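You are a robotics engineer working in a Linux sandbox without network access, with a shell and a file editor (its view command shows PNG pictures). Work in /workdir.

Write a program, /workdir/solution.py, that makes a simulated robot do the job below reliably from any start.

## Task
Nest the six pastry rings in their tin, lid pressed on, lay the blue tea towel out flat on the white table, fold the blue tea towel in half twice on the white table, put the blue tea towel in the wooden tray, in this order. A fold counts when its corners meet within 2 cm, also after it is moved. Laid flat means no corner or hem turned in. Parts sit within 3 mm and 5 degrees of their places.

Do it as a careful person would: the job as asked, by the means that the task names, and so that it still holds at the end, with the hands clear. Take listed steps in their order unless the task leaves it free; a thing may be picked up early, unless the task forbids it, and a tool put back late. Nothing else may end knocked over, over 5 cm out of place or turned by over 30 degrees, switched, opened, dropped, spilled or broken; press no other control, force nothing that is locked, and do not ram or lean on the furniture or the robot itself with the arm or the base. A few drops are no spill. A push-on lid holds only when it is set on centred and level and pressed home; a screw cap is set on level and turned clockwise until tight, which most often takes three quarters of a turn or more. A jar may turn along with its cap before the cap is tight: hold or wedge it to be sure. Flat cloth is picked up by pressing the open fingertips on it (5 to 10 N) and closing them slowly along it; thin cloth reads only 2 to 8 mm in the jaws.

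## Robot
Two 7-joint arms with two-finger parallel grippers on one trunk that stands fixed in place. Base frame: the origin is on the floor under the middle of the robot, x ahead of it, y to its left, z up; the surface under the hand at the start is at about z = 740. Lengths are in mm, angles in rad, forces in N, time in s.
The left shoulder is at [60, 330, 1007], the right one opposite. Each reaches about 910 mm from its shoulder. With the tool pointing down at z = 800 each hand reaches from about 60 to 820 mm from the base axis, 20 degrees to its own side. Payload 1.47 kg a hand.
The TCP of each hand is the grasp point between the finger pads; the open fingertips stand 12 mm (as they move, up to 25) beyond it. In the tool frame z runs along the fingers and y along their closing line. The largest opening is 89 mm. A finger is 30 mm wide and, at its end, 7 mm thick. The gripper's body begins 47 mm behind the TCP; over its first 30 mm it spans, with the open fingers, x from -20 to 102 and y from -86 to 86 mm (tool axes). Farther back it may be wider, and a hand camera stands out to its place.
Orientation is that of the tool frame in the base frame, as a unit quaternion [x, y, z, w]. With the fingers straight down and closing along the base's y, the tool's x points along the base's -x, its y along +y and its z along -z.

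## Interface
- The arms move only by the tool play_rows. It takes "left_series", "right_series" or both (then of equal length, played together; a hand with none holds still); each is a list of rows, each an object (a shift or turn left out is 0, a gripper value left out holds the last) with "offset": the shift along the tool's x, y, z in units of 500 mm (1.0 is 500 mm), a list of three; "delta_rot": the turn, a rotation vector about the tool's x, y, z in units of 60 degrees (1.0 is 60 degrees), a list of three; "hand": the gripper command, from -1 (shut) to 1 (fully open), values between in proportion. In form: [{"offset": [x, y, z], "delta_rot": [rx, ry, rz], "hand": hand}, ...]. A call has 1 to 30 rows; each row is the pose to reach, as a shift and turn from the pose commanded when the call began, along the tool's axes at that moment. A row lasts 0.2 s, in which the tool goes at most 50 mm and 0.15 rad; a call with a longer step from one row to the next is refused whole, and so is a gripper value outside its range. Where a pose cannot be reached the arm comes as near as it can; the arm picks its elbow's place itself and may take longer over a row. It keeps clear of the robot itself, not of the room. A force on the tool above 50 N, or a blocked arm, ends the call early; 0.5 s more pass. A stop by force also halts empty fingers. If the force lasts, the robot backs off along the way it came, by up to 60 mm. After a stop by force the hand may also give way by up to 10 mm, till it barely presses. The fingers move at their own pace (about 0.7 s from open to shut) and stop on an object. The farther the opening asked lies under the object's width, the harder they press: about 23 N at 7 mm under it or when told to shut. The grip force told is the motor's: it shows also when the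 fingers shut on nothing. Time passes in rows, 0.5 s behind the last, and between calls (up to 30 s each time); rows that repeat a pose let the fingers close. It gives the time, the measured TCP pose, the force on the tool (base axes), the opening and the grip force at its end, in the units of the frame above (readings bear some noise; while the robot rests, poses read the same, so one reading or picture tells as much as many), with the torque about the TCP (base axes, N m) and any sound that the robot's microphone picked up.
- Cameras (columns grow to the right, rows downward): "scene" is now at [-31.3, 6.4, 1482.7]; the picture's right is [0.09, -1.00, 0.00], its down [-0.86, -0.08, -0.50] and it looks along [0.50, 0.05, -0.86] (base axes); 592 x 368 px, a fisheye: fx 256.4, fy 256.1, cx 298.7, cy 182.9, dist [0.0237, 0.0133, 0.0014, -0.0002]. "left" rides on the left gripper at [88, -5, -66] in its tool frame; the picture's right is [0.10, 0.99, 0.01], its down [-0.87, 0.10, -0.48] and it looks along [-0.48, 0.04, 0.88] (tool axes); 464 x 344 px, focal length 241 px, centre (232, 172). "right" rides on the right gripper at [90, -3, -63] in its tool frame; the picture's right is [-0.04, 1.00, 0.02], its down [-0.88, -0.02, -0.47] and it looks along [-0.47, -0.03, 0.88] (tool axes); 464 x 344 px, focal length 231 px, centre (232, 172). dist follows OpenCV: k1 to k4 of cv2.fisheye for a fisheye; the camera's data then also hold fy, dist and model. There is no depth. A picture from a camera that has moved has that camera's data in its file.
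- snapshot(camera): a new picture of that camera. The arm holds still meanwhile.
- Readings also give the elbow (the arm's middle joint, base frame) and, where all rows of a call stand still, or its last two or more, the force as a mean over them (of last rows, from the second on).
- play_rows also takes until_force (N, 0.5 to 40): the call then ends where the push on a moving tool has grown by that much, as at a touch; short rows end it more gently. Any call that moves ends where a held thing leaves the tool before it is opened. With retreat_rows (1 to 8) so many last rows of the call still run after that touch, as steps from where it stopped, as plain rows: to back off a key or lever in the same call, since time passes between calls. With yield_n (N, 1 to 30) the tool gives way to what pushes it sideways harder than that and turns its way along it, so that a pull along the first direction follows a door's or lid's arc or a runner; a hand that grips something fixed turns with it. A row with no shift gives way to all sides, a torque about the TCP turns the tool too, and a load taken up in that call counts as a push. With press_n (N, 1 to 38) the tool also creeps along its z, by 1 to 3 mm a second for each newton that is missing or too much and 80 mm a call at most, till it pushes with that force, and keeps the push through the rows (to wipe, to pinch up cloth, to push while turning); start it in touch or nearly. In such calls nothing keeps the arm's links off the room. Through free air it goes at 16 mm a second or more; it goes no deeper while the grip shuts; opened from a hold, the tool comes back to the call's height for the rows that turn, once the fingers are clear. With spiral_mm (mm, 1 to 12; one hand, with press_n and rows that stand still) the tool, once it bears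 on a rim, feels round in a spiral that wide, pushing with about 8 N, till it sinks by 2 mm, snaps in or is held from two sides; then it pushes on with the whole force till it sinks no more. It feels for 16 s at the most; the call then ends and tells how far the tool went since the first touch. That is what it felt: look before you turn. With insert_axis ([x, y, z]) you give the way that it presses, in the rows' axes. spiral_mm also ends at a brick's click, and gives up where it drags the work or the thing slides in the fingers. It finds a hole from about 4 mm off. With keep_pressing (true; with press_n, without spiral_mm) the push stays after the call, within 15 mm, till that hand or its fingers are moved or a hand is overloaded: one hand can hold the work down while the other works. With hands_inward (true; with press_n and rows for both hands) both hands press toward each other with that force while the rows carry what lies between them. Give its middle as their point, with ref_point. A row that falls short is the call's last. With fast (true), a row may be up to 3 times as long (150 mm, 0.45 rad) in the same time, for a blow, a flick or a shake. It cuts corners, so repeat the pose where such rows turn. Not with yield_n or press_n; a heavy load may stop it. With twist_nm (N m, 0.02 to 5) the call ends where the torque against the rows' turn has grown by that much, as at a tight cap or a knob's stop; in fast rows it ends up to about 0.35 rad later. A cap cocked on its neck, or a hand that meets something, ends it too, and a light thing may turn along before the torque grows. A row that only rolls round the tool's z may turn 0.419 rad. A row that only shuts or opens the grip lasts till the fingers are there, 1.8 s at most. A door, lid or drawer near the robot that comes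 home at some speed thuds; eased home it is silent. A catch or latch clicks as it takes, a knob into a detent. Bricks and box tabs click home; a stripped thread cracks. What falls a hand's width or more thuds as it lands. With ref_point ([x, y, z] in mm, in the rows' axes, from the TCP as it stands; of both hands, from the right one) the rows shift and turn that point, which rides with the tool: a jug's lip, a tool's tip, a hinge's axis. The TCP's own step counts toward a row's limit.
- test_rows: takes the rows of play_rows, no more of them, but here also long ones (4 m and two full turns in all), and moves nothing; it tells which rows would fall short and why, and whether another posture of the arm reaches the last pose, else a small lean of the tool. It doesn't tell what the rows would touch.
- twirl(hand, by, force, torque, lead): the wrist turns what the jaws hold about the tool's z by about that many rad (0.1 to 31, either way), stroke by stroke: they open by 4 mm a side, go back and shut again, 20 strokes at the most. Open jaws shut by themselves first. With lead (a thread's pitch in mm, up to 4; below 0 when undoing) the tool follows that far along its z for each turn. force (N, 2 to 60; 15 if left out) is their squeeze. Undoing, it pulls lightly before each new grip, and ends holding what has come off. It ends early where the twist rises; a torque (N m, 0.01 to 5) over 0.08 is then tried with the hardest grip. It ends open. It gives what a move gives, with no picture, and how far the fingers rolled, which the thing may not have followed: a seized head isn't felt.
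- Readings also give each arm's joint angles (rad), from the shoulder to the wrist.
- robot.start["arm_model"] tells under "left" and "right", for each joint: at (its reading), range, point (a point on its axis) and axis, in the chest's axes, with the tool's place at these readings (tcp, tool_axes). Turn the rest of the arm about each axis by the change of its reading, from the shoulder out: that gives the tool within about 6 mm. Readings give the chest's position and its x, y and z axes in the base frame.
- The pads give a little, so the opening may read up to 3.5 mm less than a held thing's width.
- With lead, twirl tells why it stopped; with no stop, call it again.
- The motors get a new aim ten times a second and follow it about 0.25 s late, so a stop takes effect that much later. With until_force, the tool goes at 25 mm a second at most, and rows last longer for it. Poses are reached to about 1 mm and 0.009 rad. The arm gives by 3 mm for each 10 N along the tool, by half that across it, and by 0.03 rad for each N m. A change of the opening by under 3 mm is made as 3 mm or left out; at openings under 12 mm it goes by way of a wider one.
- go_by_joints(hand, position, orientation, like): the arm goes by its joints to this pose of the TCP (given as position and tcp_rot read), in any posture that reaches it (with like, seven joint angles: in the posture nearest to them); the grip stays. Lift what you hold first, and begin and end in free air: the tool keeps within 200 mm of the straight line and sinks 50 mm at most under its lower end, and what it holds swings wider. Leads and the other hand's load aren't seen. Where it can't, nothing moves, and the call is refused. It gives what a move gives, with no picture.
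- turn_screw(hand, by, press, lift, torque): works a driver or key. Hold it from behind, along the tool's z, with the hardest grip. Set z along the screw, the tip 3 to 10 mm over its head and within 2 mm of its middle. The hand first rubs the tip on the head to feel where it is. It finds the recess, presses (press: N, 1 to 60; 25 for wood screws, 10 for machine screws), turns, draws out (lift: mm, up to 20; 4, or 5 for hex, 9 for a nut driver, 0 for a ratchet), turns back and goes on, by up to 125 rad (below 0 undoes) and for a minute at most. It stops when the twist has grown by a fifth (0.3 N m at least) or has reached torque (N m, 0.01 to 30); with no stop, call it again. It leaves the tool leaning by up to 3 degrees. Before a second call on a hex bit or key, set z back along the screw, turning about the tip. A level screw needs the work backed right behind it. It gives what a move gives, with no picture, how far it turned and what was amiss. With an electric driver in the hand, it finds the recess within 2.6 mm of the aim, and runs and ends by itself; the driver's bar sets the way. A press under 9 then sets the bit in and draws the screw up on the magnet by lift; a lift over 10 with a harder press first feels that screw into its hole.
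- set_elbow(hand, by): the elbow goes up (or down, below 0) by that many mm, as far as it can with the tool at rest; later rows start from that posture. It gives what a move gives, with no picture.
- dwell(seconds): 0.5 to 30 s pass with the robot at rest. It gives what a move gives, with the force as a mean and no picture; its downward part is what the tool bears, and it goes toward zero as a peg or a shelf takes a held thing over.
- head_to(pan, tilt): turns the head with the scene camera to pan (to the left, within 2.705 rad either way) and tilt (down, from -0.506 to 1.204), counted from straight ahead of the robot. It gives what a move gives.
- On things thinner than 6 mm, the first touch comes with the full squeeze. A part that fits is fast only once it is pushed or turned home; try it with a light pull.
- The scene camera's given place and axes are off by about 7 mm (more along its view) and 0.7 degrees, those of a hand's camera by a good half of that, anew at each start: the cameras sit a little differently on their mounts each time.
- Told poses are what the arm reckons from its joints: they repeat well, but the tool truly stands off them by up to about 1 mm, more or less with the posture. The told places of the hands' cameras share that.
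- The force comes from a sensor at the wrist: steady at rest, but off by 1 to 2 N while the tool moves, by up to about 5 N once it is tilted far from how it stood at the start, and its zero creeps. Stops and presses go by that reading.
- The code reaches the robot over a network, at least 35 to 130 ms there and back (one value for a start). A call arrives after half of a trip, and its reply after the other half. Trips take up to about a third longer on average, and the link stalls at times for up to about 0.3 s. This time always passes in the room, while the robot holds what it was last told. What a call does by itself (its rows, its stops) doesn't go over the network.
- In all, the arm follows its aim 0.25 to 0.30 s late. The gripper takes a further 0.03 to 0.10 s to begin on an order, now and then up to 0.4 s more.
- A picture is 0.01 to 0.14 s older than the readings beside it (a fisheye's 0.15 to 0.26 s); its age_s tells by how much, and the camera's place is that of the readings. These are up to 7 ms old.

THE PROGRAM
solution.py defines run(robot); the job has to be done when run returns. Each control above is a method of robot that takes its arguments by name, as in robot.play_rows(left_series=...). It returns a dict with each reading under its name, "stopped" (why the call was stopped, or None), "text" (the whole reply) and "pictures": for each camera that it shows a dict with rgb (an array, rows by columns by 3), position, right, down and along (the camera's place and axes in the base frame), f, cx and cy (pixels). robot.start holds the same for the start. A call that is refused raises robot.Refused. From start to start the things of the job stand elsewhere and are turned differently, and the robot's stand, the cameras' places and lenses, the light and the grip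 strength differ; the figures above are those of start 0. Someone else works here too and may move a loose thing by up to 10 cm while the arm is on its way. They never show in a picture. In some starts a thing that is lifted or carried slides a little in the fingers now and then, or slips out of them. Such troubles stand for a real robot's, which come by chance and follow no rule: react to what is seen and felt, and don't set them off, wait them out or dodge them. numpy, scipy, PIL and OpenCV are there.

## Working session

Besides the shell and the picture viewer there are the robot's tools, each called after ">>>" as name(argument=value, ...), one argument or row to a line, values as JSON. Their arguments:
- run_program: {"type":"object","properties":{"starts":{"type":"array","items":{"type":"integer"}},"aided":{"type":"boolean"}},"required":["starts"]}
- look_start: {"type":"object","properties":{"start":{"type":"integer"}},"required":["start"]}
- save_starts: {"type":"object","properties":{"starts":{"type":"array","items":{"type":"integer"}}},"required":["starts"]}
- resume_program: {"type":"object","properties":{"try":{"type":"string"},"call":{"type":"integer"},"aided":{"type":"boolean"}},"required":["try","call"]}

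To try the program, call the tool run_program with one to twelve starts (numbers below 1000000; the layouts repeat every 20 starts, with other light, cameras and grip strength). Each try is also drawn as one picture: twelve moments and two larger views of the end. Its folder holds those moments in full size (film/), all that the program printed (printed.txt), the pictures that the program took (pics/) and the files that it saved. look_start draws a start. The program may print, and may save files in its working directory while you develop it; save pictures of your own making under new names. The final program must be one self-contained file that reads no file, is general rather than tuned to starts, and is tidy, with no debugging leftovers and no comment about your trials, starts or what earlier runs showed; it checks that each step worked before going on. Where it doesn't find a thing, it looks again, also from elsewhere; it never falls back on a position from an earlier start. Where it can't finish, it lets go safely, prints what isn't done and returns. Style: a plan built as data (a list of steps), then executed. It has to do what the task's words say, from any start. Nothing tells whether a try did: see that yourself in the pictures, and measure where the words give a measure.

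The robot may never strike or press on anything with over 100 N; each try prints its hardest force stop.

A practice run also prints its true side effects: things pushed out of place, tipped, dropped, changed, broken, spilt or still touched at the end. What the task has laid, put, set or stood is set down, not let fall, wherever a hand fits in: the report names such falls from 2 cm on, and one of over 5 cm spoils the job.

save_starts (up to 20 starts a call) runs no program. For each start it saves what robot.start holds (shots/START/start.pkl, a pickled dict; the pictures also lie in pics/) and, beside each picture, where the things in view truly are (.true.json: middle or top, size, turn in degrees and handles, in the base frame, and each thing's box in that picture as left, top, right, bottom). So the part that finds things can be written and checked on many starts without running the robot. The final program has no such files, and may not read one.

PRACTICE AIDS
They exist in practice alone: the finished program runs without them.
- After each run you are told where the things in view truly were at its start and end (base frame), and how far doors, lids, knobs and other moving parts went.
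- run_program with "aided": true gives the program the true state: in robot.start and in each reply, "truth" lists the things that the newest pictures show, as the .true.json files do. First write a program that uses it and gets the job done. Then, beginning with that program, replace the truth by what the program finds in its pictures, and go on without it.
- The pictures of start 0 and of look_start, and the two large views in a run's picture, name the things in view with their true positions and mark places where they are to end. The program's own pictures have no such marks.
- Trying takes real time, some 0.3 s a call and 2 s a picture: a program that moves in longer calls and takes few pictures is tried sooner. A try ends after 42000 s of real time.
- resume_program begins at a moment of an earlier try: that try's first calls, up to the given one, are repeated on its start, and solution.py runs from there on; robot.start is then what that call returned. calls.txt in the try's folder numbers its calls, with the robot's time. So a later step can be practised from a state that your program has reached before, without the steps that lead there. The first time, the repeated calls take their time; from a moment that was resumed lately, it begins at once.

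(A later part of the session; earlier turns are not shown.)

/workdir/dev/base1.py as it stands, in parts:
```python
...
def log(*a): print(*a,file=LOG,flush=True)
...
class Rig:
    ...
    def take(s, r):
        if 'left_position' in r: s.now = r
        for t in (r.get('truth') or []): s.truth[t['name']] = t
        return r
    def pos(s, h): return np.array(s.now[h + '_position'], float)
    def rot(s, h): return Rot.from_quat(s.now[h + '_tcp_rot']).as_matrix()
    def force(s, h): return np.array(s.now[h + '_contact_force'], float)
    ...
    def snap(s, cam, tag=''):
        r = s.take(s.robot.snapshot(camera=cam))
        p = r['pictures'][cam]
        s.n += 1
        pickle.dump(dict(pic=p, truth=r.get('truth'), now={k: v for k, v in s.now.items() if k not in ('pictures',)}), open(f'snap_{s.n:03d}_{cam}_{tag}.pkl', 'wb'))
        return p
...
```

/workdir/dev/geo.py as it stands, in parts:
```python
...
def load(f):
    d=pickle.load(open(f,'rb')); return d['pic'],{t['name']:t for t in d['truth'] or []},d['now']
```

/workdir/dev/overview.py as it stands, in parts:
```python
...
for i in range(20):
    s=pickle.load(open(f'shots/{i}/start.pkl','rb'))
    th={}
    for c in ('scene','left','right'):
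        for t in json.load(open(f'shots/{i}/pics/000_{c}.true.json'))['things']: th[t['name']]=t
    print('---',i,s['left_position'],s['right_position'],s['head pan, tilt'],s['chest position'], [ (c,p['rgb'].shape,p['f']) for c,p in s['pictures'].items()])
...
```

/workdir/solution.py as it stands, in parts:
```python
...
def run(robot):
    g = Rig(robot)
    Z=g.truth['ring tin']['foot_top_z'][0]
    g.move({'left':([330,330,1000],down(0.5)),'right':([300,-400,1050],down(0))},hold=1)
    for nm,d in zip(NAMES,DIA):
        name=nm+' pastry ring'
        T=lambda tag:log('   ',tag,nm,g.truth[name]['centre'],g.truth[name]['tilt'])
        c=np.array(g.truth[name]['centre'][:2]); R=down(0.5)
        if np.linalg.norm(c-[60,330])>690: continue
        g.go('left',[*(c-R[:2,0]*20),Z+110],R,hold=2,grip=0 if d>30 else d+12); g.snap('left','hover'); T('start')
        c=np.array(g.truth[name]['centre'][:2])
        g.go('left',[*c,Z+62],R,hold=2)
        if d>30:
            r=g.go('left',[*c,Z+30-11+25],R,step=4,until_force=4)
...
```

View /workdir/view/a.png

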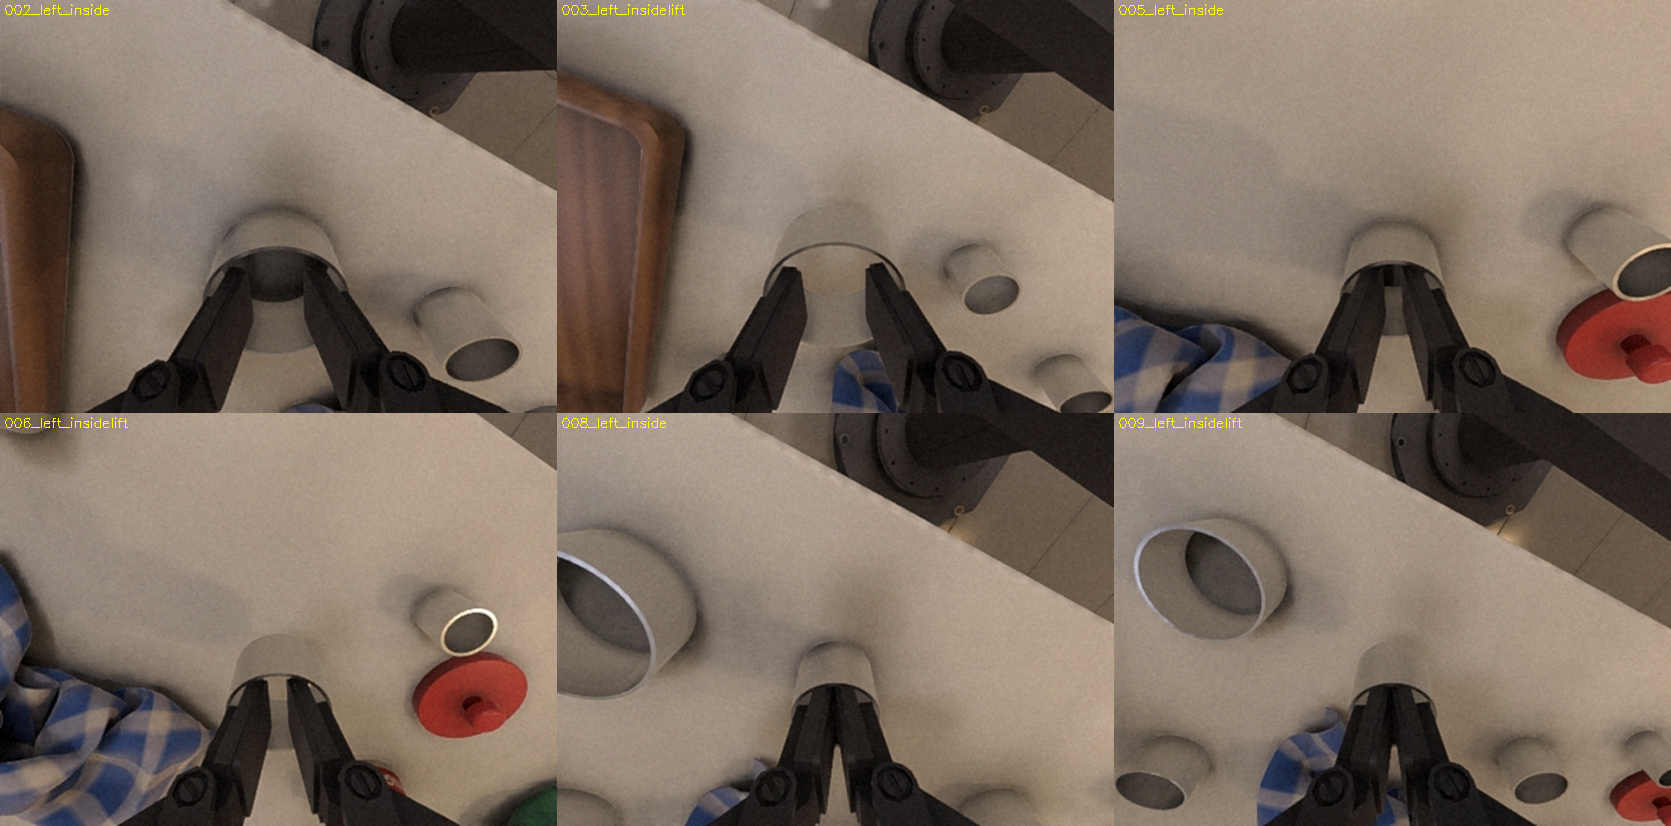

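```bash
cd /workdir; mkdir -p src; cat > src/00_head.py <<'E'
"""Nest six pastry rings in their tin, close it, then spread, fold and put away a tea towel.

Lengths are in mm, angles in rad and forces in N; places are in the robot's base frame.
"""
from dataclasses import dataclass

import cv2
import numpy as np
from scipy import ndimage, optimize, signal
from scipy.spatial.transform import Rotation

HANDS = ("left", "right")
SIDE = {"left": 1, "right": -1}
OTHER = {"left": "right", "right": "left"}
SHOULDER = {hand: np.array([60.0, 330.0 * SIDE[hand]]) for hand in HANDS}
REACH = 680.0  # from the shoulder, seen from above, with the tool pointing down
OPEN = 89.0
FINGER_WIDTH = 30.0
FINGER_THICKNESS = 7.0
ROUGH_TABLE_Z = 740.0

RING_NAMES = ("largest", "large", "medium", "small", "very small", "smallest")
RING_RADII = (29.5, 25.7, 21.9, 18.1, 14.3, 10.5)
RING_HEIGHT = 30.0
WALL = 1.6
TIN_RADIUS = 35.0
TIN_HEIGHT = 38.0
TIN_FLOOR = 4.0
LID_RADIUS = 38.0
LID_HEIGHT = 12.0
KNOB_RADIUS = 11.0
KNOB_TOP = 28.0


class Stuck(Exception):
    """A step cannot be finished."""


E
cat > src/10_geometry.py <<'E'
# ---------------------------------------------------------------- geometry


def unit(vector):
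    return np.asarray(vector, float) / (np.linalg.norm(vector) + 1e-12)


def distance(a, b):
    return float(np.linalg.norm(np.subtract(a, b)))


def heading(angle):
    return np.stack([np.cos(angle), np.sin(angle)], axis=-1)


def bearing(vector):
    return float(np.arctan2(vector[1], vector[0]))


def wrap(angle, period=2 * np.pi):
    return (angle + period / 2) % period - period / 2


def at(xy, z):
    """Points of the plane, raised to the height z."""
    xy = np.asarray(xy, float)[..., :2]
    return np.concatenate([xy, np.broadcast_to(z, xy.shape[:-1])[..., None]], axis=-1)


def turn(vector):
    return Rotation.from_rotvec(vector).as_matrix()


def turn_vector(matrix):
    return Rotation.from_matrix(matrix).as_rotvec()


def tool_axes(yaw, pitch=0.0):
    """Fingers down, camera behind them looking toward yaw; pitch swings the fingers forward."""
    return turn([0, 0, yaw]) @ turn([0, -pitch, 0]) @ np.diag([-1.0, 1.0, -1.0])


def fingertip(opening):
    """How far the fingertips stand beyond the TCP: they swing on links of 55 mm."""
    return float(np.sqrt(55.0 ** 2 - (opening / 2 - 9.0) ** 2) - 30.0)


class Grid:
    """A patch of a level plane as an array: rows run along x, columns along y."""

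    def __init__(self, low, high, cell):
        self.low = np.asarray(low, float)[:2]
        self.cell = cell
        self.shape = tuple(np.round((np.asarray(high)[:2] - self.low) / cell).astype(int) + 1)
        self.xy = self.place(np.moveaxis(np.indices(self.shape), 0, -1))

    @classmethod
    def around(cls, centre, half, cell):
        centre = np.asarray(centre, float)[:2]
        return cls(centre - half, centre + half, cell)

    def place(self, index):
        return self.low + np.asarray(index) * self.cell

    def index(self, xy):
        return (np.asarray(xy)[..., :2] - self.low) / self.cell

    def sample(self, values, xy):
        index = np.moveaxis(np.atleast_2d(self.index(xy)), -1, 0)
        return ndimage.map_coordinates(values.astype(np.float32), index, order=1)


E
cat > src/20_view.py <<'E'
# ---------------------------------------------------------------- pictures


class View:
    """A picture with its camera; `error` is the mount's shift and turn in the camera's axes."""

    def __init__(self, picture, error=None):
        self.picture = picture
        self.rgb = picture["rgb"].astype(np.float32)
        self.usable = np.ones(self.rgb.shape[:2], np.float32)
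        self.correct(np.zeros(6) if error is None else error)

    def correct(self, error):
        told = np.array([self.picture[axis] for axis in ("right", "down", "along")], float)
        self.position = np.asarray(self.picture["position"], float) + error[:3] @ told
        self.axes = turn(error[3:]) @ told

    def project(self, points):
        picture = self.picture
        x, y, z = np.moveaxis((points - self.position) @ self.axes.T, -1, 0)
        if picture.get("model") == "fisheye":
            off_axis = np.hypot(x, y) + 1e-9
            angle = np.arctan2(off_axis, z)
            scale = angle * np.polyval([*picture["dist"][::-1], 1.0], angle ** 2) / off_axis
        else:
            scale = 1.0 / np.maximum(z, 1.0)
        return np.stack([picture["cx"] + picture["f"] * scale * x,
                         picture["cy"] + picture.get("fy", picture["f"]) * scale * y], axis=-1)

    def rays(self, pixels):
        picture = self.picture
        focal = [picture["f"], picture.get("fy", picture["f"])]
        flat = (np.asarray(pixels, float) - [picture["cx"], picture["cy"]]) / focal
        if picture.get("model") == "fisheye":
            angle = bent = np.linalg.norm(flat, axis=-1, keepdims=True) + 1e-9
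            for _ in range(6):
                angle = bent / np.polyval([*picture["dist"][::-1], 1.0], angle ** 2)
            flat = flat * np.tan(np.minimum(angle, 1.5)) / bent
        rays = at(flat, 1.0) @ self.axes
        return rays / np.linalg.norm(rays, axis=-1, keepdims=True)

    def on_plane(self, pixels, z):
        rays = self.rays(pixels)
        return self.position[:2] + rays[..., :2] * (z - self.position[2]) / rays[..., 2:]

    def sample(self, points, image=None):
        """Colours at a two-dimensional array of points, and which of them are in plain view."""
        pixels = self.project(points).astype(np.float32)
        values = cv2.remap(self.rgb if image is None else image, pixels, None, cv2.INTER_CUBIC,
                           borderMode=cv2.BORDER_REPLICATE)
        return values, cv2.remap(self.usable, pixels, None, cv2.INTER_LINEAR) > 0.99

    def hide_gripper(self, tcp, axes, opening, margin):
        inner, tip = opening / 2, fingertip(opening)
        boxes = [((-15, 15), (inner, inner + 8), (-40, tip)),
                 ((-16, 16), (inner, inner + 13), (-40, tip - 11)),
                 ((-20, 20), (inner, inner + 36), (-70, tip - 50)),
                 ((-20, 22), (0, 86), (-70, -44))]
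        for xs, ys, zs in boxes:
            spans = [(low - margin, high + margin) for low, high in (xs, ys, zs)]
            corners = np.stack(np.meshgrid(*spans), axis=-1).reshape(-1, 3)
            for side in (1, -1):
                pixels = self.project(tcp + (corners * [1, side, 1]) @ axes.T)
                cv2.fillConvexPoly(self.usable, cv2.convexHull(pixels.astype(np.int32)), 0)


def brightness(colours):
    return np.log(np.maximum(colours.mean(axis=-1), 0) + 25.0)


def circle_scores(view, grid, z, radii):
    """For each radius, a map of how well the picture's edges follow a level circle there."""
    colours, seen = view.sample(at(grid.xy, z))
    pixel = (view.position[2] - z) / view.picture["f"]
    light = ndimage.gaussian_filter(brightness(colours), 0.6 * pixel / grid.cell)
    along_x, along_y = np.gradient(light)
    slope = along_x + 1j * along_y
    grain = 2.5 * np.median(np.abs(slope[seen])) if seen.any() else 1.0
    edges = (slope ** 2 / (np.abs(slope) ** 2 + grain ** 2 + 1e-9) * seen).astype(np.complex64)
    half = int(max(radii) / grid.cell) + 6
    span = np.arange(-half, half + 1) * grid.cell
    offset = span[:, None] + 1j * span[None, :]
    scores = []
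    for radius in radii:
        weight = np.exp(-0.5 * ((np.abs(offset) - radius) / np.hypot(0.5, 0.6 * pixel)) ** 2)
        kernel = (weight / weight.sum() * np.exp(-2j * np.angle(offset))).astype(np.complex64)
        scores.append(signal.fftconvolve(edges, kernel, mode="same").real)
    return np.array(scores)


E
cat > dev/t_coarse.py <<'E'
import sys,glob,pickle,json,time
exec(''.join(open(f).read() for f in sorted(glob.glob('/workdir/src/[0-2]*.py'))))
radii=np.array([TIN_RADIUS,*RING_RADII])-0.8
names=['ring tin']+[n+' pastry ring' for n in RING_NAMES]
tp=[];fp=[]
for i in range(20):
    s=pickle.load(open(f'shots/{i}/start.pkl','rb'))
    th={}
    for c in ('scene','left','right'):
        for t in json.load(open(f'shots/{i}/pics/000_{c}.true.json'))['things']: th[t['name']]=t
    Z=th['ring tin']['foot_top_z'][0]
    for h in HANDS:
        v=View(s['pictures'][h]); v.hide_gripper(np.array(s[h+'_position']),Rotation.from_quat(s[h+'_tcp_rot']).as_matrix(),89,6)
        g=Grid.around(v.position[:2]+[100,0],260,1.0)
        t=time.time()
        top=circle_scores(v,g,Z+30,radii); bot=circle_scores(v,g,Z,radii)
        sc=top+0.7*ndimage.maximum_filter(bot,(1,3,3))
        best=sc.max(0); pk=np.argwhere((best==ndimage.maximum_filter(best,25))&(best>0.35))
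        out=[]
        for p in pk:
            xy=g.place(p); k=sc[:,p[0],p[1]].argmax()
            n=min(th,key=lambda n:distance(th[n].get('centre',[0,0])[:2],xy)); d=distance(th[n]['centre'][:2],xy) if 'centre' in th[n] else 999
            if d<20 and n in names: tp.append((best[tuple(p)],names.index(n),k,d,distance(xy,v.position[:2]),i,h))
            else: fp.append((round(float(best[tuple(p)]),2),int(k),n,round(d),i,h))
        for n in names:
            c=np.array(th[n]['centre'])
            if distance(c[:2],v.position[:2])<220 and v.sample(at(c[:2]+heading(np.arange(8.))[None]*30,Z+30))[1].all() and not any(t[5:]==(i,h) and t[1]==names.index(n) for t in tp): print('miss',i,h,n)
print(time.time()-t)
for k in range(7):
    a=[t for t in tp if t[1]==k]; print(names[k],len(a),np.round(np.percentile([t[0] for t in a],[0,10,25,50,90]),2),'wrong',[(round(float(t[0]),2),int(t[2]),round(t[4])) for t in a if t[2]!=k])
print(len(fp),sorted(fp,reverse=True)[:40])
E
python3 dev/t_coarse.py
```

```text
0.1605992317199707
ring tin 21 [0.44 0.85 0.96 1.05 1.19] wrong [(0.44, 6, 365)]
largest pastry ring 16 [0.43 0.99 1.12 1.15 1.28] wrong [(1.13, 2, 113), (0.43, 6, 123), (1.16, 2, 51)]
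large pastry ring 25 [0.61 0.65 0.88 0.98 1.28] wrong [(0.61, 3, 366), (1.41, 3, 50), (1.15, 3, 94), (1.02, 3, 163), (0.67, 3, 22), (0.77, 3, 83)]
medium pastry ring 24 [0.38 0.51 0.71 1.06 1.23] wrong [(1.11, 4, 135), (1.06, 4, 23), (0.38, 5, 271), (0.54, 4, 202), (0.71, 4, 51), (0.46, 4, 77), (0.49, 5, 164)]
small pastry ring 27 [0.39 0.59 0.98 1.07 1.21] wrong [(0.86, 5, 233), (0.39, 6, 258), (0.51, 6, 92), (0.61, 5, 260)]
very small pastry ring 29 [0.47 0.63 0.93 1.09 1.29] wrong [(1.4, 6, 8)]
smallest pastry ring 33 [0.43 0.59 0.71 0.87 1.15] wrong [(0.48, 5, 342), (0.43, 5, 217)]
1317 [(1.24, 4, 'tin lid', 4, 9, 'left'), (1.19, 0, 'tin lid', 6, 10, 'left'), (1.12, 0, 'tin lid', 6, 6, 'right'), (1.11, 6, 'tin lid', 7, 8, 'left'), (1.1, 0, 'tin lid', 14, 12, 'left'), (1.08, 6, 'very small pastry ring', 79, 0, 'right'), (1.07, 6, 'medium pastry ring', 138, 0, 'left'), (1.05, 6, 'tin lid', 6, 18, 'left'), (1.05, 0, 'tin lid', 13, 19, 'left'), (1.04, 0, 'tin lid', 18, 14, 'left'), (1.02, 0, 'tin lid', 10, 0, 'left'), (1.0, 6, 'largest pastry ring', 146, 7, 'left'), (0.99, 6, 'tin lid', 107, 5, 'left'), (0.99, 6, 'tin lid', 2, 2, 'left'), (0.98, 0, 'tin lid', 12, 1, 'left'), (0.98, 0, 'tin lid', 2, 17, 'left'), (0.97, 5, 'blue tea towel', 107, 1, 'right'), (0.96, 6, 'tin lid', 187, 12, 'left'), (0.94, 4, 'blue tea towel', 129, 16, 'right'), (0.93, 0, 'tin lid', 2, 7, 'right'), (0.88, 0, 'tin lid', 3, 3, 'left'), (0.86, 5, 'blue tea towel', 61, 1, 'right'), (0.86, 3, 'blue tea towel', 35, 1, 'right'), (0.86, 0, 'tin lid', 6, 11, 'left'), (0.85, 0, 'tin lid', 15, 5, 'left'), (0.84, 6, 'blue tea towel', 82, 2, 'right'), (0.82, 6, 'tin lid', 195, 12, 'left'), (0.82, 6, 'blue tea towel', 63, 16, 'right'), (0.82, 0, 'tin lid', 16, 15, 'left'), (0.81, 6, 'blue tea towel', 26, 1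, 'right'), (0.81, 5, 'very small pastry ring', 95, 9, 'right'), (0.81, 5, 'large pastry ring', 55, 19, 'right'), (0.81, 0, 'tin lid', 13, 13, 'right'), (0.81, 0, 'tin lid', 12, 4, 'right'), (0.8, 6, 'blue tea towel', 78, 13, 'left'), (0.8, 6, 'blue tea towel', 43, 11, 'right'), (0.8, 5, 'largest pastry ring', 95, 5, 'right'), (0.79, 6, 'blue tea towel', 124, 16, 'right'), (0.78, 3, 'blue tea towel', 122, 2, 'right'), (0.76, 5, 'blue tea towel', 122, 16, 'right')]
```

```bash
cd /workdir; cat > dev/common.py <<'E'
import sys,glob,pickle,json,time
for _f in sorted(glob.glob('/workdir/src/*.py')): exec(compile(open(_f).read(),_f,'exec'))
def shot(i):
    s=pickle.load(open(f'/workdir/shots/{i}/start.pkl','rb')); th={}
    for c in ('scene','left','right'):
        for t in json.load(open(f'/workdir/shots/{i}/pics/000_{c}.true.json'))['things']: th[t['name']]=t
    return s,th
def load(f):
    d=pickle.load(open(f,'rb')); return d['pic'],{t['name']:t for t in d['truth'] or []},d['now']
def show(ims,cols,out='/workdir/view/a.png',sc=1,labels=None,flip=True):
    o=[]
    for k,im in enumerate(ims):
        im=np.clip(im,0,255).astype(np.uint8)
        if im.ndim==2: im=np.dstack([im]*3)
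        if flip: im=im[::-1,::-1]
        im=cv2.resize(np.ascontiguousarray(im[:,:,::-1]),None,fx=sc,fy=sc,interpolation=cv2.INTER_AREA if sc<1 else cv2.INTER_CUBIC)
        if labels is not None: cv2.putText(im,str(labels[k]),(4,14),0,0.45,(0,255,255),1)
        o.append(im)
    H=max(i.shape[0] for i in o);W=max(i.shape[1] for i in o)
    o=[cv2.copyMakeBorder(i,0,H-i.shape[0],0,W-i.shape[1],0) for i in o]
    while len(o)%cols: o.append(np.zeros_like(o[0]))
    cv2.imwrite(out,np.vstack([np.hstack(o[j:j+cols]) for j in range(0,len(o),cols)]))
E
python3 - <<'E'
exec(open('/workdir/dev/common.py').read())
ims=[];i2=[]
for i in range(20):
    s,th=shot(i); v=View(s['pictures']['scene']); g=Grid([100,-750],[1100,700],4)
    c,seen=v.sample(at(g.xy,740))
    m=(abs(g.xy[...,0]-550)<170)&(abs(g.xy[...,1]-100)<300)
    w=np.median(c[m],0); c=c/w
    ims.append(c*150)
    def col(n): 
        t=th[n]; p=np.array(t.get('centre',t.get('top'))); q=Grid.around(p,15,5); cc=v.sample(at(q.xy,p[2]))[0].mean((0,1))/w; return np.round([np.log(cc[0]/cc[1]),np.log(cc[2]/cc[1]),cc.mean()],2).tolist()
    print(i,w.round(),*[(n[:5],[round(x,2) for x in col(n)]) for n in ('tin lid','blue tea towel','linen tray','green t-shirt','ring tin') if n in th])
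show(ims,5,labels=range(20))
E
```

```text
0 [107.  87.  84.] ('tin l', [0.92, -0.23, 0.46]) ('blue ', [-0.12, 0.29, 0.45]) ('linen', [0.18, -0.42, 0.62]) ('green', [-0.67, -0.42, 0.32]) ('ring ', [0.08, -0.11, 0.9])
1 [112.  99.  93.] ('tin l', [1.03, -0.06, 0.48]) ('blue ', [-0.18, 0.22, 0.69]) ('linen', [0.17, -0.04, 0.66]) ('green', [-0.69, -0.33, 0.51]) ('ring ', [0.05, -0.22, 0.86])
2 [103.  91.  75.] ('tin l', [1.04, 0.3, 0.49]) ('blue ', [-0.08, 0.21, 0.66]) ('linen', [0.19, -0.16, 0.92]) ('green', [-0.55, -0.33, 0.38]) ('ring ', [-0.0, -0.12, 0.72])
3 [144. 123. 105.] ('tin l', [1.15, 0.24, 0.41]) ('blue ', [-0.13, 0.25, 0.54]) ('linen', [0.24, -0.29, 0.57]) ('green', [-0.73, -0.38, 0.41]) ('ring ', [0.07, -0.16, 0.53])
4 [78. 72. 65.] ('tin l', [0.89, -0.76, 0.41]) ('blue ', [-0.09, 0.22, 0.59]) ('linen', [0.2, -0.18, 0.69]) ('ring ', [0.02, -0.19, 0.51])
5 [101.  82.  74.] ('tin l', [0.99, 0.2, 0.51]) ('blue ', [-0.1, 0.18, 0.68]) ('linen', [0.15, -0.2, 1.2]) ('green', [-0.6, -0.45, 0.37]) ('ring ', [-0.01, -0.12, 0.77])
6 [108.  86.  78.] ('tin l', [0.63, -0.39, 0.48]) ('blue ', [-0.09, 0.13, 0.49]) ('linen', [0.18, -0.3, 0.53]) ('green', [-0.52, -0.38, 0.35]) ('ring ', [0.02, -0.08, 0.65])
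7 [134. 107.  88.] ('tin l', [0.72, -0.14, 0.61]) ('blue ', [-0.17, 0.26, 0.48]) ('linen', [0.14, -0.13, 0.96]) ('green', [-0.57, -0.23, 0.39]) ('ring ', [0.02, -0.13, 0.56])
8 [133. 115. 104.] ('tin l', [1.16, 0.24, 0.5]) ('blue ', [-0.12, 0.25, 0.68]) ('linen', [0.23, -0.04, 0.61]) ('green', [-0.55, -0.3, 0.45]) ('ring ', [0.04, -0.06, 0.86])
9 [136. 117. 105.] ('tin l', [0.98, -0.02, 0.49]) ('blue ', [-0.17, 0.29, 0.45]) ('linen', [0.19, -0.15, 0.71]) ('green', [-0.69, -0.42, 0.38]) ('ring ', [0.01, -0.11, 0.68])
10 [134. 108. 102.] ('tin l', [1.12, 0.04, 0.4]) ('blue ', [-0.29, 0.29, 0.53]) ('linen', [0.07, -0.15, 0.64]) ('green', [-0.74, -0.52, 0.39]) ('ring ', [0.03, -0.07, 0.64])
11 [126. 110.  97.] ('tin l', [0.93, -0.3, 0.41]) ('blue ', [-0.15, 0.29, 0.58]) ('linen', [0.17, -0.12, 0.86]) ('green', [-0.58, -0.24, 0.38]) ('ring ', [0.03, -0.06, 0.77])
12 [123.  97.  82.] ('tin l', [1.04, -1.42, 0.46]) ('blue ', [-0.1, 0.1, 0.89]) ('linen', [0.09, -0.36, 0.81]) ('green', [-0.66, -0.39, 0.44]) ('ring ', [0.02, -0.34, 0.66])
13 [125.  97.  91.] ('tin l', [0.87, 0.25, 0.55]) ('blue ', [-0.13, 0.17, 0.54]) ('linen', [0.21, -0.11, 0.71]) ('green', [-0.65, -0.34, 0.37]) ('ring ', [0.03, -0.03, 0.75])
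14 [110.  94.  77.] ('tin l', [1.17, 0.32, 0.41]) ('blue ', [-0.17, 0.23, 0.62]) ('linen', [0.2, -0.51, 0.44]) ('green', [-0.62, -0.43, 0.3]) ('ring ', [0.05, -0.13, 0.5])
15 [121. 102.  83.] ('tin l', [0.89, 0.14, 0.42]) ('blue ', [-0.12, 0.29, 0.61]) ('linen', [0.08, -0.11, 0.68]) ('green', [-0.49, -0.18, 0.44]) ('ring ', [0.08, -0.18, 0.54])
16 [175. 130. 116.] ('tin l', [0.86, -0.98, 0.36]) ('blue ', [-0.22, 0.3, 0.44]) ('linen', [0.18, -0.61, 0.34]) ('green', [-0.73, -0.34, 0.32]) ('ring ', [0.01, -0.09, 0.58])
17 [93. 76. 66.] ('tin l', [1.11, -0.1, 0.44]) ('blue ', [-0.12, 0.26, 0.67]) ('linen', [0.24, -0.3, 0.85]) ('green', [-0.61, -0.48, 0.4]) ('ring ', [0.1, -0.07, 0.5])
18 [102.  90.  76.] ('tin l', [1.38, 0.46, 0.51]) ('blue ', [-0.14, 0.15, 0.57]) ('linen', [0.23, -0.76, 0.79]) ('green', [-0.08, 0.03, 1.61]) ('ring ', [0.05, -0.13, 0.64])
19 [117. 103.  97.] ('tin l', [1.19, 0.25, 0.47]) ('blue ', [-0.1, 0.25, 0.49]) ('linen', [0.29, -0.28, 0.54]) ('green', [-0.61, -0.35, 0.37]) ('ring ', [0.05, -0.08, 0.65])
```

View /workdir/view/a.png

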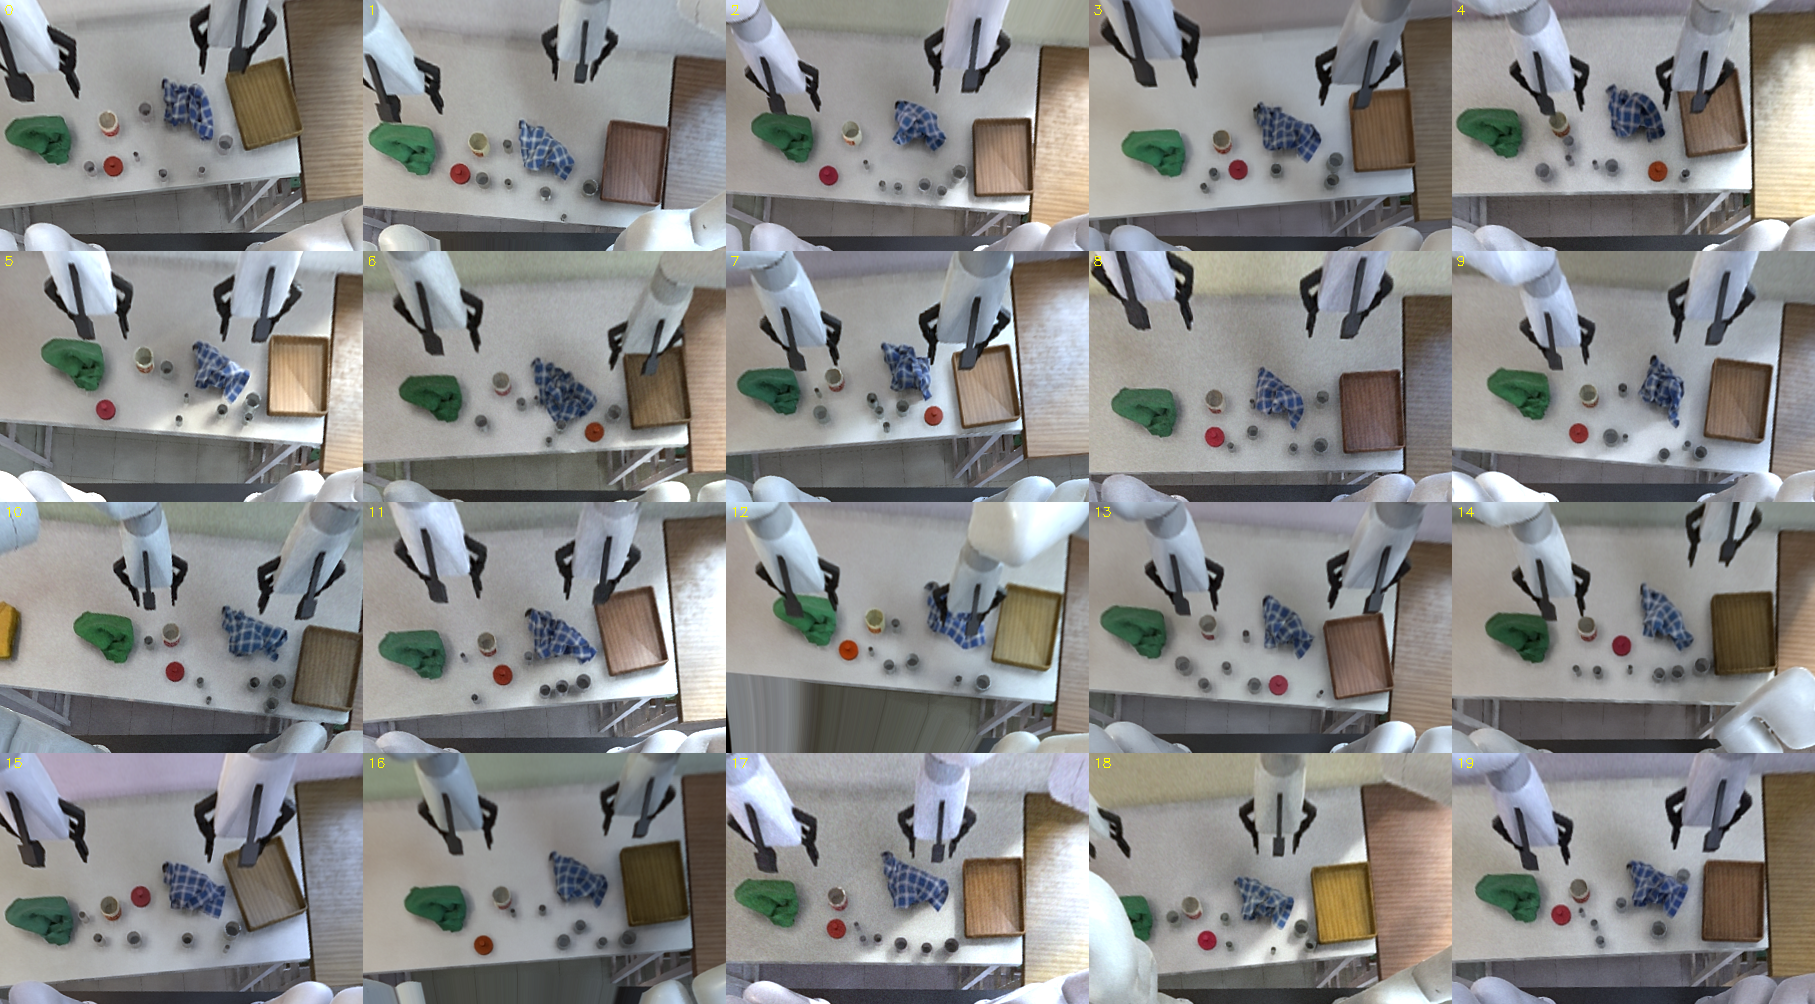

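```bash
cd /workdir; cat > src/30_circles.py <<'E'
# ---------------------------------------------------------------- round things in pictures


@dataclass
class Rim:
    """The top edge of a ring or of the tin, as one picture shows it."""
    centre: np.ndarray
    radius: float
    score: float


def tube_scores(view, grid, foot, top, radii):
    """Like circle_scores, for an upright tube: its rim and its foot both count."""
    radii = np.asarray(radii)
    rims = circle_scores(view, grid, top, radii - WALL / 2)
    feet = circle_scores(view, grid, foot, radii - 0.75 * WALL)
    return rims + 0.6 * ndimage.maximum_filter(feet, (1, 3, 3))


def radial_edges(view, centre, z, radius):
    """Edge strength across a circle: one row for each direction, one column for each offset."""
    directions = heading(np.linspace(0, 2 * np.pi, 144, endpoint=False))
    offsets = np.linspace(-5, 5, 101)
    points = centre + directions[:, None] * (radius + offsets)[None, :, None]
    colours, seen = view.sample(at(points, z))
    slope = ndimage.gaussian_filter(np.log(np.maximum(colours, 0) + 25), (1.5, 2.5, 0),
                                    order=(0, 1, 0), mode=("wrap", "nearest", "nearest"))
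    strength = np.linalg.norm(slope, axis=-1)
    strength /= strength.max(axis=1, keepdims=True) + 3 * np.median(strength) + 1e-9
    return directions, offsets, strength ** 0.7 * seen.all(axis=1, keepdims=True)


def sharpen_rim(view, centre, z, radius, free_radius=False, wall=WALL):
    """Centre and outer radius of a rim, to a fraction of a pixel."""
    directions, offsets, strength = radial_edges(view, centre, z, radius)
    rows = np.arange(len(directions))

    def cost(change):
        outer = directions @ change[:2] + (change[2] if free_radius else 0.0)
        columns = [np.interp(edge, offsets, np.arange(len(offsets))) for edge in (outer, outer - wall)]
        return -sum(ndimage.map_coordinates(strength, [rows, c], order=1).mean() for c in columns)

    simplex = np.vstack([np.zeros(3), 0.6 * np.eye(3)])
    change = optimize.minimize(cost, np.zeros(3), method="Nelder-Mead",
                               options={"initial_simplex": simplex, "xatol": 0.02}).x
    return centre + change[:2], radius + (change[2] if free_radius else 0.0)


def find_tube(view, near, search, foot, top, radii, free_radius=False):
    """The clearest upright tube with one of these radii within `search` of a place."""
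    grid = Grid.around(near, search + max(radii) + 6, 0.5)
    scores = tube_scores(view, grid, foot, top, radii)
    scores[:, np.linalg.norm(grid.xy - near, axis=-1) > search] = 0
    size, *index = np.unravel_index(scores.argmax(), scores.shape)
    centre, radius = sharpen_rim(view, grid.place(index), top, radii[size], free_radius)
    return Rim(centre, radius, float(scores.max()))


def fit_camera_error(views, near, foot, top, radius):
    """The mount error with which all views agree on one tube; also its centre and the misfit."""
    error, centre = np.zeros(6), np.asarray(near, float)
    likely = np.array([4.0, 4.0, 8.0, 0.008, 0.008, 0.008])
    around = heading(np.linspace(0, 2 * np.pi, 8, endpoint=False))
    for search, spread in ((22, 0.14), (5, 0.03), (2, 0.0)):
        outlines = []
        for view in views:
            view.correct(error)
            radii = radius + np.arange(-spread * radius, spread * radius + 0.1, 0.6)
            rim = find_tube(view, centre, search, foot, top, radii, free_radius=True)
            outlines.append(view.project(at(rim.centre + rim.radius * around, top)))

        def misfit(values):
            gaps = []
            for view, outline in zip(views, outlines):
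                view.correct(values[:6])
                gaps.append(np.linalg.norm(view.on_plane(outline, top) - values[6:], axis=1) - radius)
            return np.concatenate([*gaps, 0.4 * values[:6] / likely])

        fit = optimize.least_squares(misfit, np.r_[error, centre], x_scale=np.r_[likely, 4, 4],
                                     loss="soft_l1", f_scale=0.6)
        error, centre = fit.x[:6], fit.x[6:]
    return error, centre, float(np.abs(fit.fun[:-6]).max())


E
cat > dev/t_cal.py <<'E'
exec(open('/workdir/dev/common.py').read())
np.set_printoptions(precision=2,suppress=True,linewidth=200)
def mk(f,err=None):
    p,T,n=load(f); v=View(p,err); v.hide_gripper(np.array(n['left_position']),Rotation.from_quat(n['left_tcp_rot']).as_matrix(),n['left_gripper_width'],6 if err is None else 1); return v,T,n
for s in (0,11,17):
    fs=sorted(glob.glob(f'runs/003_start{s}/snap*cal.pkl'))+[f'runs/003_start{s}/snap_001_left_survey.pkl',f'runs/003_start{s}/snap_007_left_survey.pkl']
    vs=[mk(f)[0] for f in fs]; T=mk(fs[0])[1]; tin=np.array(T['ring tin']['centre'][:2]); Z=T['ring tin']['foot_top_z'][0]
    t=time.time(); err,c,m=fit_camera_error(vs,tin+[5,-4],Z+4,Z+38,35); print(s,err[:3],err[3:]*1000,c-tin,m,time.time()-t)
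    for f in sorted(glob.glob(f'runs/003_start{s}/snap*left*.pkl')):
        tag=f.split('_')[-1][:-4]
        if tag not in ('hover','low','neartin','placed','overtin'): continue
        v,T,n=mk(f,err); tcp=np.array(n['left_position'])
        if tag in ('hover','low'):
            nm=min([k for k in T if 'pastry' in k],key=lambda k:distance(T[k]['centre'][:2],tcp[:2])); cc=np.array(T[nm]['centre'][:2])
            r=find_tube(v,cc+[4,4],20,Z,Z+30,RING_RADII); r2=sharpen_rim(v,r.centre,Z+30,r.radius,True)
        else:
            nm='ring tin'; cc=np.array(T[nm]['centre'][:2]); r=find_tube(v,cc+[4,4],20,Z+4,Z+38,[35]); r2=sharpen_rim(v,r.centre,Z+38,r.radius,True)
        print('  ',tag,nm[:8],r.centre-cc,r.radius,round(r.score,2),r2[0]-cc,round(r2[1]-r.radius,2),end='\n' if tag in('low','placed') else ' |')
E
python3 dev/t_cal.py
```

```text
0 [ -1.79   6.11 -11.56] [ -8.64 -14.94 -14.33] [ 0.97 -0.58] 4.895795946380261 1.3756074905395508
   hover largest  [-0.9  -2.92] 29.5 0.63 [-1.29 -3.39] 0.48 |   low largest  [-0.81 -2.82] 29.5 0.65 [-1.11 -3.61] 0.66
   neartin ring tin [ 1.83 -0.28] 35.0 1.04 [ 1.49 -0.54] -0.41 |   overtin ring tin [ 2.42 -0.76] 35.0 0.71 [ 2.48 -0.74] 0.05 |   placed ring tin [ 0.54 -0.04] 35.0 1.09 [ 0.41 -0.26] 0.21
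   hover large pa [-0.04  1.03] 25.7 0.88 [-0.03  1.1 ] -0.14 |   low large pa [2.42 0.42] 25.7 0.82 [2.24 0.27] 0.33
   neartin ring tin [0.46 0.  ] 35.0 0.8 [0.4  0.37] -0.33 |   overtin ring tin [-5.07 -0.44] 35.0 0.6 [-5.36 -0.44] -0.13 |   placed ring tin [ 0.12 -0.33] 35.0 1.04 [ 0.12 -0.33] 0.0
   hover medium p [ 0.22 -0.02] 21.9 1.19 [-0.23 -0.07] 0.35 |   low medium p [1.36 1.7 ] 21.9 1.08 [1.41 1.7 ] -0.15
   neartin ring tin [ 0.89 -0.32] 35.0 0.88 [ 1.56 -0.08] -0.67 |   overtin ring tin [1.05 1.78] 35.0 0.5 [0.98 1.7 ] -0.1 |   placed ring tin [1.96 0.88] 35.0 1.13 [1.56 0.05] -0.83
   hover small pa [0.1  0.09] 18.1 0.99 [0.11 0.02] 0.13 |   low small pa [ 2.06 -0.13] 18.1 0.97 [ 2.13 -0.94] 0.5
   neartin ring tin [1.28 0.1 ] 35.0 0.96 [0.75 0.48] -0.53 |   overtin ring tin [ 3.95 -0.39] 35.0 0.58 [ 3.97 -1.48] -0.25 |   placed ring tin [0.43 0.37] 35.0 1.14 [0.85 1.29] -0.72
   hover very sma [ 0.87 -0.3 ] 14.3 0.92 [ 0.82 -0.39] 0.2 |   low very sma [ 3.52 -0.96] 14.3 0.83 [ 3.08 -1.07] 0.42
   neartin ring tin [0.22 0.31] 35.0 0.99 [0.49 0.02] 0.29 |   overtin ring tin [ 4.34 -0.33] 35.0 0.61 [ 3.88 -0.39] -0.54 |   placed ring tin [0.63 0.39] 35.0 1.13 [0.89 1.17] -0.68
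   hover smallest [ 0.23 -0.31] 10.5 0.79 [ 0.32 -0.32] -0.18 |   low smallest [ 2.36 -0.02] 10.5 0.8 [ 2.37 -0.08] 0.03
   neartin ring tin [ 0.68 -0.03] 35.0 1.06 [ 0.72 -0.12] 0.24 |   overtin ring tin [4.17 0.77] 35.0 0.59 [3.69 0.45] -0.52 |   placed ring tin [0.25 0.26] 35.0 1.12 [0.63 1.05] -0.67
11 [-2.2  -0.54 -2.45] [-1.26  2.99 -6.03] [0.23 0.04] 2.4939913651738124 1.296121597290039
   hover largest  [ 0.11 -1.65] 29.5 0.95 [-0.43 -0.77] 0.83 |   low largest  [0.33 2.12] 29.5 0.96 [0.69 2.02] 0.39
   neartin ring tin [-0.64 -0.66] 35.0 0.69 [-0.61 -0.43] 0.24 |   overtin ring tin [-0.06  0.88] 35.0 0.68 [0.02 0.68] -0.18 |   placed ring tin [-0.64 -0.5 ] 35.0 0.9 [-0.64 -0.5 ] 0.0
   hover large pa [ 0.29 -0.93] 25.7 1.01 [ 0.29 -0.93] 0.0 |   low large pa [-0.31  2.58] 25.7 1.03 [-0.9   2.18] 0.34
   neartin ring tin [-0.43 -0.52] 35.0 0.84 [-0.44 -0.46] 0.16 |   overtin ring tin [-0.06  0.93] 35.0 0.63 [-0.08  0.95] 0.08 |   placed ring tin [ 1.24 -1.81] 35.0 0.93 [ 1.22 -1.93] 0.11
   hover medium p [1.07 0.09] 21.9 1.07 [0.11 0.16] 0.59 |   low medium p [2.51 0.91] 21.9 1.04 [2.51 0.91] 0.0
   neartin ring tin [-1.18  0.31] 35.0 0.8 [-1.04  0.34] 0.24 |   overtin ring tin [-7.06  1.24] 35.0 0.51 [-7.37  1.09] -0.37 |   placed ring tin [-1.04  0.31] 35.0 0.93 [-1.04  0.31] 0.0
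   hover small pa [-0.07  0.08] 18.1 1.01 [-0.23  0.12] 0.44 |   low small pa [2.25 0.2 ] 18.1 0.95 [ 2.51 -0.62] -0.14
   neartin ring tin [-1.07  0.43] 35.0 0.8 [-0.97  0.48] 0.19 |   overtin ring tin [1.9 1. ] 35.0 0.48 [1.54 1.09] -0.23 |   placed ring tin [-1.47  0.29] 35.0 1.01 [-1.47  0.29] 0.0
   hover very sma [-0.67 -0.73] 14.3 0.97 [-0.67 -0.73] 0.1 |   low very sma [ 2.45 -0.59] 14.3 0.9 [1.78 0.27] -0.47
   neartin ring tin [ 3.34 -1.24] 35.0 0.48 [ 3.07 -0.97] -0.42 |   overtin ring tin [ 0.32 -0.12] 35.0 0.65 [ 0.5  -0.13] 0.16 |   placed ring tin [-2.32  1.78] 35.0 1.05 [-2.17  2.09] 0.28
   hover smallest [-0.7  -0.13] 10.5 0.85 [-0.7  -0.13] 0.1 |   low smallest [ 1. -0.] 10.5 0.76 [ 1.01 -0.  ] 0.2
   neartin ring tin [-1.03  0.3 ] 35.0 0.9 [-0.98  0.28] 0.15 |   overtin ring tin [2.17 0.77] 35.0 0.57 [2.11 0.74] -0.07 |   placed ring tin [-0.94  0.  ] 35.0 1.05 [-0.94  0.  ] 0.0
17 [  0.76   1.75 -12.12] [-6.75 -1.18 -4.5 ] [0.37 0.99] 2.222422822398741 1.2545886039733887
   hover medium p [-0.48  1.05] 21.9 1.08 [-0.49  1.06] 0.2 |   low medium p [-0.64  1.11] 21.9 1.07 [-0.64  1.11] 0.2
   neartin ring tin [1.36 1.31] 35.0 0.9 [1.15 1.16] -0.35 |   overtin ring tin [-0.02  1.4 ] 35.0 0.76 [-0.19  1.36] -0.33 |   placed ring tin [-0.51  0.68] 35.0 1.04 [-0.51  0.68] -0.4
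   hover large pa [-0.89  0.67] 25.7 1.11 [-0.87  0.73] 0.24 |   low large pa [1.07 0.96] 25.7 1.09 [1.14 0.94] -0.27
   neartin ring tin [-0.32  3.  ] 35.0 0.78 [0.2  1.65] -1.05 |   overtin ring tin [-5.22 -2.68] 35.0 0.65 [-5.17 -2.67] 0.03 |   placed ring tin [-0.02  0.83] 35.0 1.01 [-0.7   0.76] -0.54
   hover medium p [-0.17  0.5 ] 21.9 1.14 [-0.13  0.57] 0.18 |   low medium p [0.12 0.43] 21.9 1.09 [0.1  0.53] 0.31
   neartin ring tin [-1.26 -2.01] 35.0 0.8 [-2.31 -1.82] -0.57 |   overtin ring tin [-4.72 -5.52] 35.0 0.52 [-4.45 -6.03] -0.43 |   placed ring tin [-0.73  1.39] 35.0 1.01 [-0.97  0.43] -0.68
   hover small pa [-0.42  0.57] 18.1 0.95 [-0.42  0.64] 0.17 |   low small pa [-0.5  1. ] 18.1 0.96 [-0.46  1.03] 0.25
   neartin ring tin [-0.8   0.45] 35.0 0.85 [-1.17  0.06] -0.47 |   overtin ring tin [0.7  2.39] 35.0 0.46 [-0.31  1.98] -0.98 |   placed ring tin [-0.79  0.85] 35.0 1.1 [-1.3   0.28] -0.54
   hover very sma [0.35 0.55] 14.3 0.99 [0.36 0.55] 0.09 |   low very sma [1.17 0.48] 14.3 0.96 [1.09 0.43] 0.18
   neartin ring tin [0.21 0.68] 35.0 0.92 [-0.2   0.53] -0.46 |   overtin ring tin [-5.38  0.18] 35.0 0.5 [-5.56  0.08] -0.15 |   placed ring tin [-0.79  0.48] 35.0 1.12 [-0.13  0.69] -0.5
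   hover smallest [-0.44  0.7 ] 10.5 0.89 [-0.44  0.7 ] -0.1 |   low smallest [-0.25  3.35] 10.5 0.97 [-0.25  3.35] 0.0
   neartin ring tin [-1.11 -0.07] 35.0 1.0 [-0.98  0.6 ] -0.47 |   overtin ring tin [0.41 2.8 ] 35.0 0.5 [-0.55  2.25] -0.76 |   placed ring tin [-1.04 -0.7 ] 35.0 1.13 [-1.    0.09] -0.55
```

```bash
cd /workdir; cat > dev/t_cal2.py <<'E'
exec(open('/workdir/dev/common.py').read())
np.set_printoptions(precision=3,suppress=True,linewidth=200)
def mk(f,err=None):
    p,T,n=load(f); v=View(p,err); v.hide_gripper(np.array(n['left_position']),Rotation.from_quat(n['left_tcp_rot']).as_matrix(),n['left_gripper_width'],4); return v,T,n
ims=[]
for s in (0,11,17):
    obs=[]
    for f in sorted(glob.glob(f'runs/003_start{s}/snap*left*.pkl')):
        tag=f.split('_')[-1][:-4]
        if tag not in ('hover','low','survey','cal','placed'): continue
        v,T,n=mk(f)
        for nm,t in T.items():
            if 'pastry' not in nm or abs(t['foot_top_z'][0]-{0:740,11:741,17:733}[s])>1: continue
            r=RING_RADII[RING_NAMES.index(nm[:-12])]; Z=t['foot_top_z'][0]; c=np.array(t['centre'][:2])
            if not v.sample(at(c+heading(np.arange(8.))[None]*(r+8),Z+30))[1].all(): continue
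            if distance(c,v.position[:2])>1.0*(v.position[2]-Z): continue
            rim=find_tube(v,c,14,Z,Z+30,np.arange(r*0.88,r*1.1,0.6),True)
            if rim.score<0.7: continue
            obs.append((v,v.project(at(rim.centre+rim.radius*heading(np.arange(8)*np.pi/4),Z+30)),(nm,tuple(c)),r,Z+30,tag))
    keys=sorted({o[2] for o in obs})
    for name,free in (('rigid',[]),('f',[0]),('k1',[1]),('f,k1',[0,1]),('f,k1,c',[0,1,2,3]),('all',[0,1,2,3,4])):
        def res(x):
            L=np.zeros(5); L[free]=x[6:11][free]; out=[]
            for v,px,k,r,z,tag in obs:
                v.correct(x[:6]); f=v.picture['f']; q=(px-[232+L[2],172+L[3]])/f/(1+L[0]); r2=(q**2).sum(1,keepdims=True); q=q*(1+L[1]*r2+L[4]*r2**2)
                j=keys.index(k); out.append(np.linalg.norm(v.on_plane(q*f+[232,172],z)-k[1]-x[11+2*j:13+2*j],axis=1)-r)
            return np.concatenate([*out,x[11:],x[6:11]*1e-3])
        fit=optimize.least_squares(res,np.zeros(11+2*len(keys)),loss='soft_l1',f_scale=0.5,x_scale='jac')
        e=fit.fun[:8*len(obs)]
        print(s,len(obs),name,fit.x[:3],fit.x[3:6]*1000,fit.x[6:11],'rms %.2f p95 %.2f'%(e.std(),np.percentile(abs(e),95)))
E
python3 dev/t_cal2.py
```

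```text
0 18 rigid [-0.089  3.661 -6.703] [ 0.981 -5.168 -1.849] [ 0.  0.  0. -0. -0.] rms 1.14 p95 2.97
0 18 f [-0.699  4.02  -1.605] [-1.1   -7.545 -2.228] [-0.02  0.   -0.   -0.   -0.  ] rms 1.12 p95 3.09
0 18 k1 [-0.378  3.496 -4.98 ] [ 1.652 -6.187 -2.294] [-0.     0.016  0.     0.     0.   ] rms 1.07 p95 3.02
0 18 f,k1 [-0.704  3.98  -1.74 ] [-0.882 -7.498 -2.195] [-0.019  0.002  0.     0.     0.   ] rms 1.11 p95 3.09
0 18 f,k1,c [-1.746  3.406 -1.849] [-12.002  -0.712  -5.047] [-0.021 -0.004 -3.044 -3.47   0.   ] rms 1.15 p95 3.26
0 18 all [-2.084  3.577  1.21 ] [-0.857 -1.879 -5.72 ] [-0.048 -0.145 -2.967 -0.387  0.179] rms 1.20 p95 3.41
11 30 rigid [-2.397 -0.333  2.338] [-3.007  2.949 -2.886] [-0.  0.  0. -0.  0.] rms 0.66 p95 1.90
11 30 f [-2.474 -0.294  3.114] [-3.308  2.246 -2.916] [-0.004 -0.     0.    -0.     0.   ] rms 0.67 p95 1.96
11 30 k1 [-2.589 -0.456  2.778] [-2.431  1.684 -3.321] [0.    0.005 0.    0.    0.   ] rms 0.66 p95 2.01
11 30 f,k1 [-2.589 -0.415  3.08 ] [-2.683  1.586 -3.251] [-0.002  0.004 -0.     0.     0.   ] rms 0.66 p95 2.01
11 30 f,k1,c [-2.922 -0.556  2.523] [-6.131  8.497 -3.899] [ 0.    -0.    -2.072 -0.944  0.   ] rms 0.69 p95 2.08
11 30 all [-2.877 -0.52   2.784] [-7.249  8.5   -3.885] [-0.003 -0.013 -2.009 -1.161  0.01 ] rms 0.70 p95 2.07
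17 24 rigid [ 0.221  1.    -9.641] [-7.937 -2.838 -2.515] [ 0.  0. -0. -0. -0.] rms 0.64 p95 1.51
17 24 f [ 0.013  0.91  -8.161] [-7.337 -3.969 -2.514] [-0.006 -0.    -0.     0.    -0.   ] rms 0.63 p95 1.67
17 24 k1 [-0.109  0.871 -9.174] [-7.066 -4.336 -2.529] [ 0.     0.006  0.    -0.     0.   ] rms 0.64 p95 1.58
17 24 f,k1 [-0.205  0.827 -8.23 ] [-6.76  -4.899 -2.54 ] [-0.004  0.005 -0.    -0.     0.   ] rms 0.63 p95 1.68
17 24 f,k1,c [-0.023  0.783 -7.858] [-4.234 -9.176 -2.989] [-0.005  0.01   1.256  0.567 -0.   ] rms 0.63 p95 1.60
17 24 all [-0.008  0.787 -7.65 ] [-5.049 -8.687 -3.029] [-0.008  0.002  1.161  0.374  0.006] rms 0.63 p95 1.62
```

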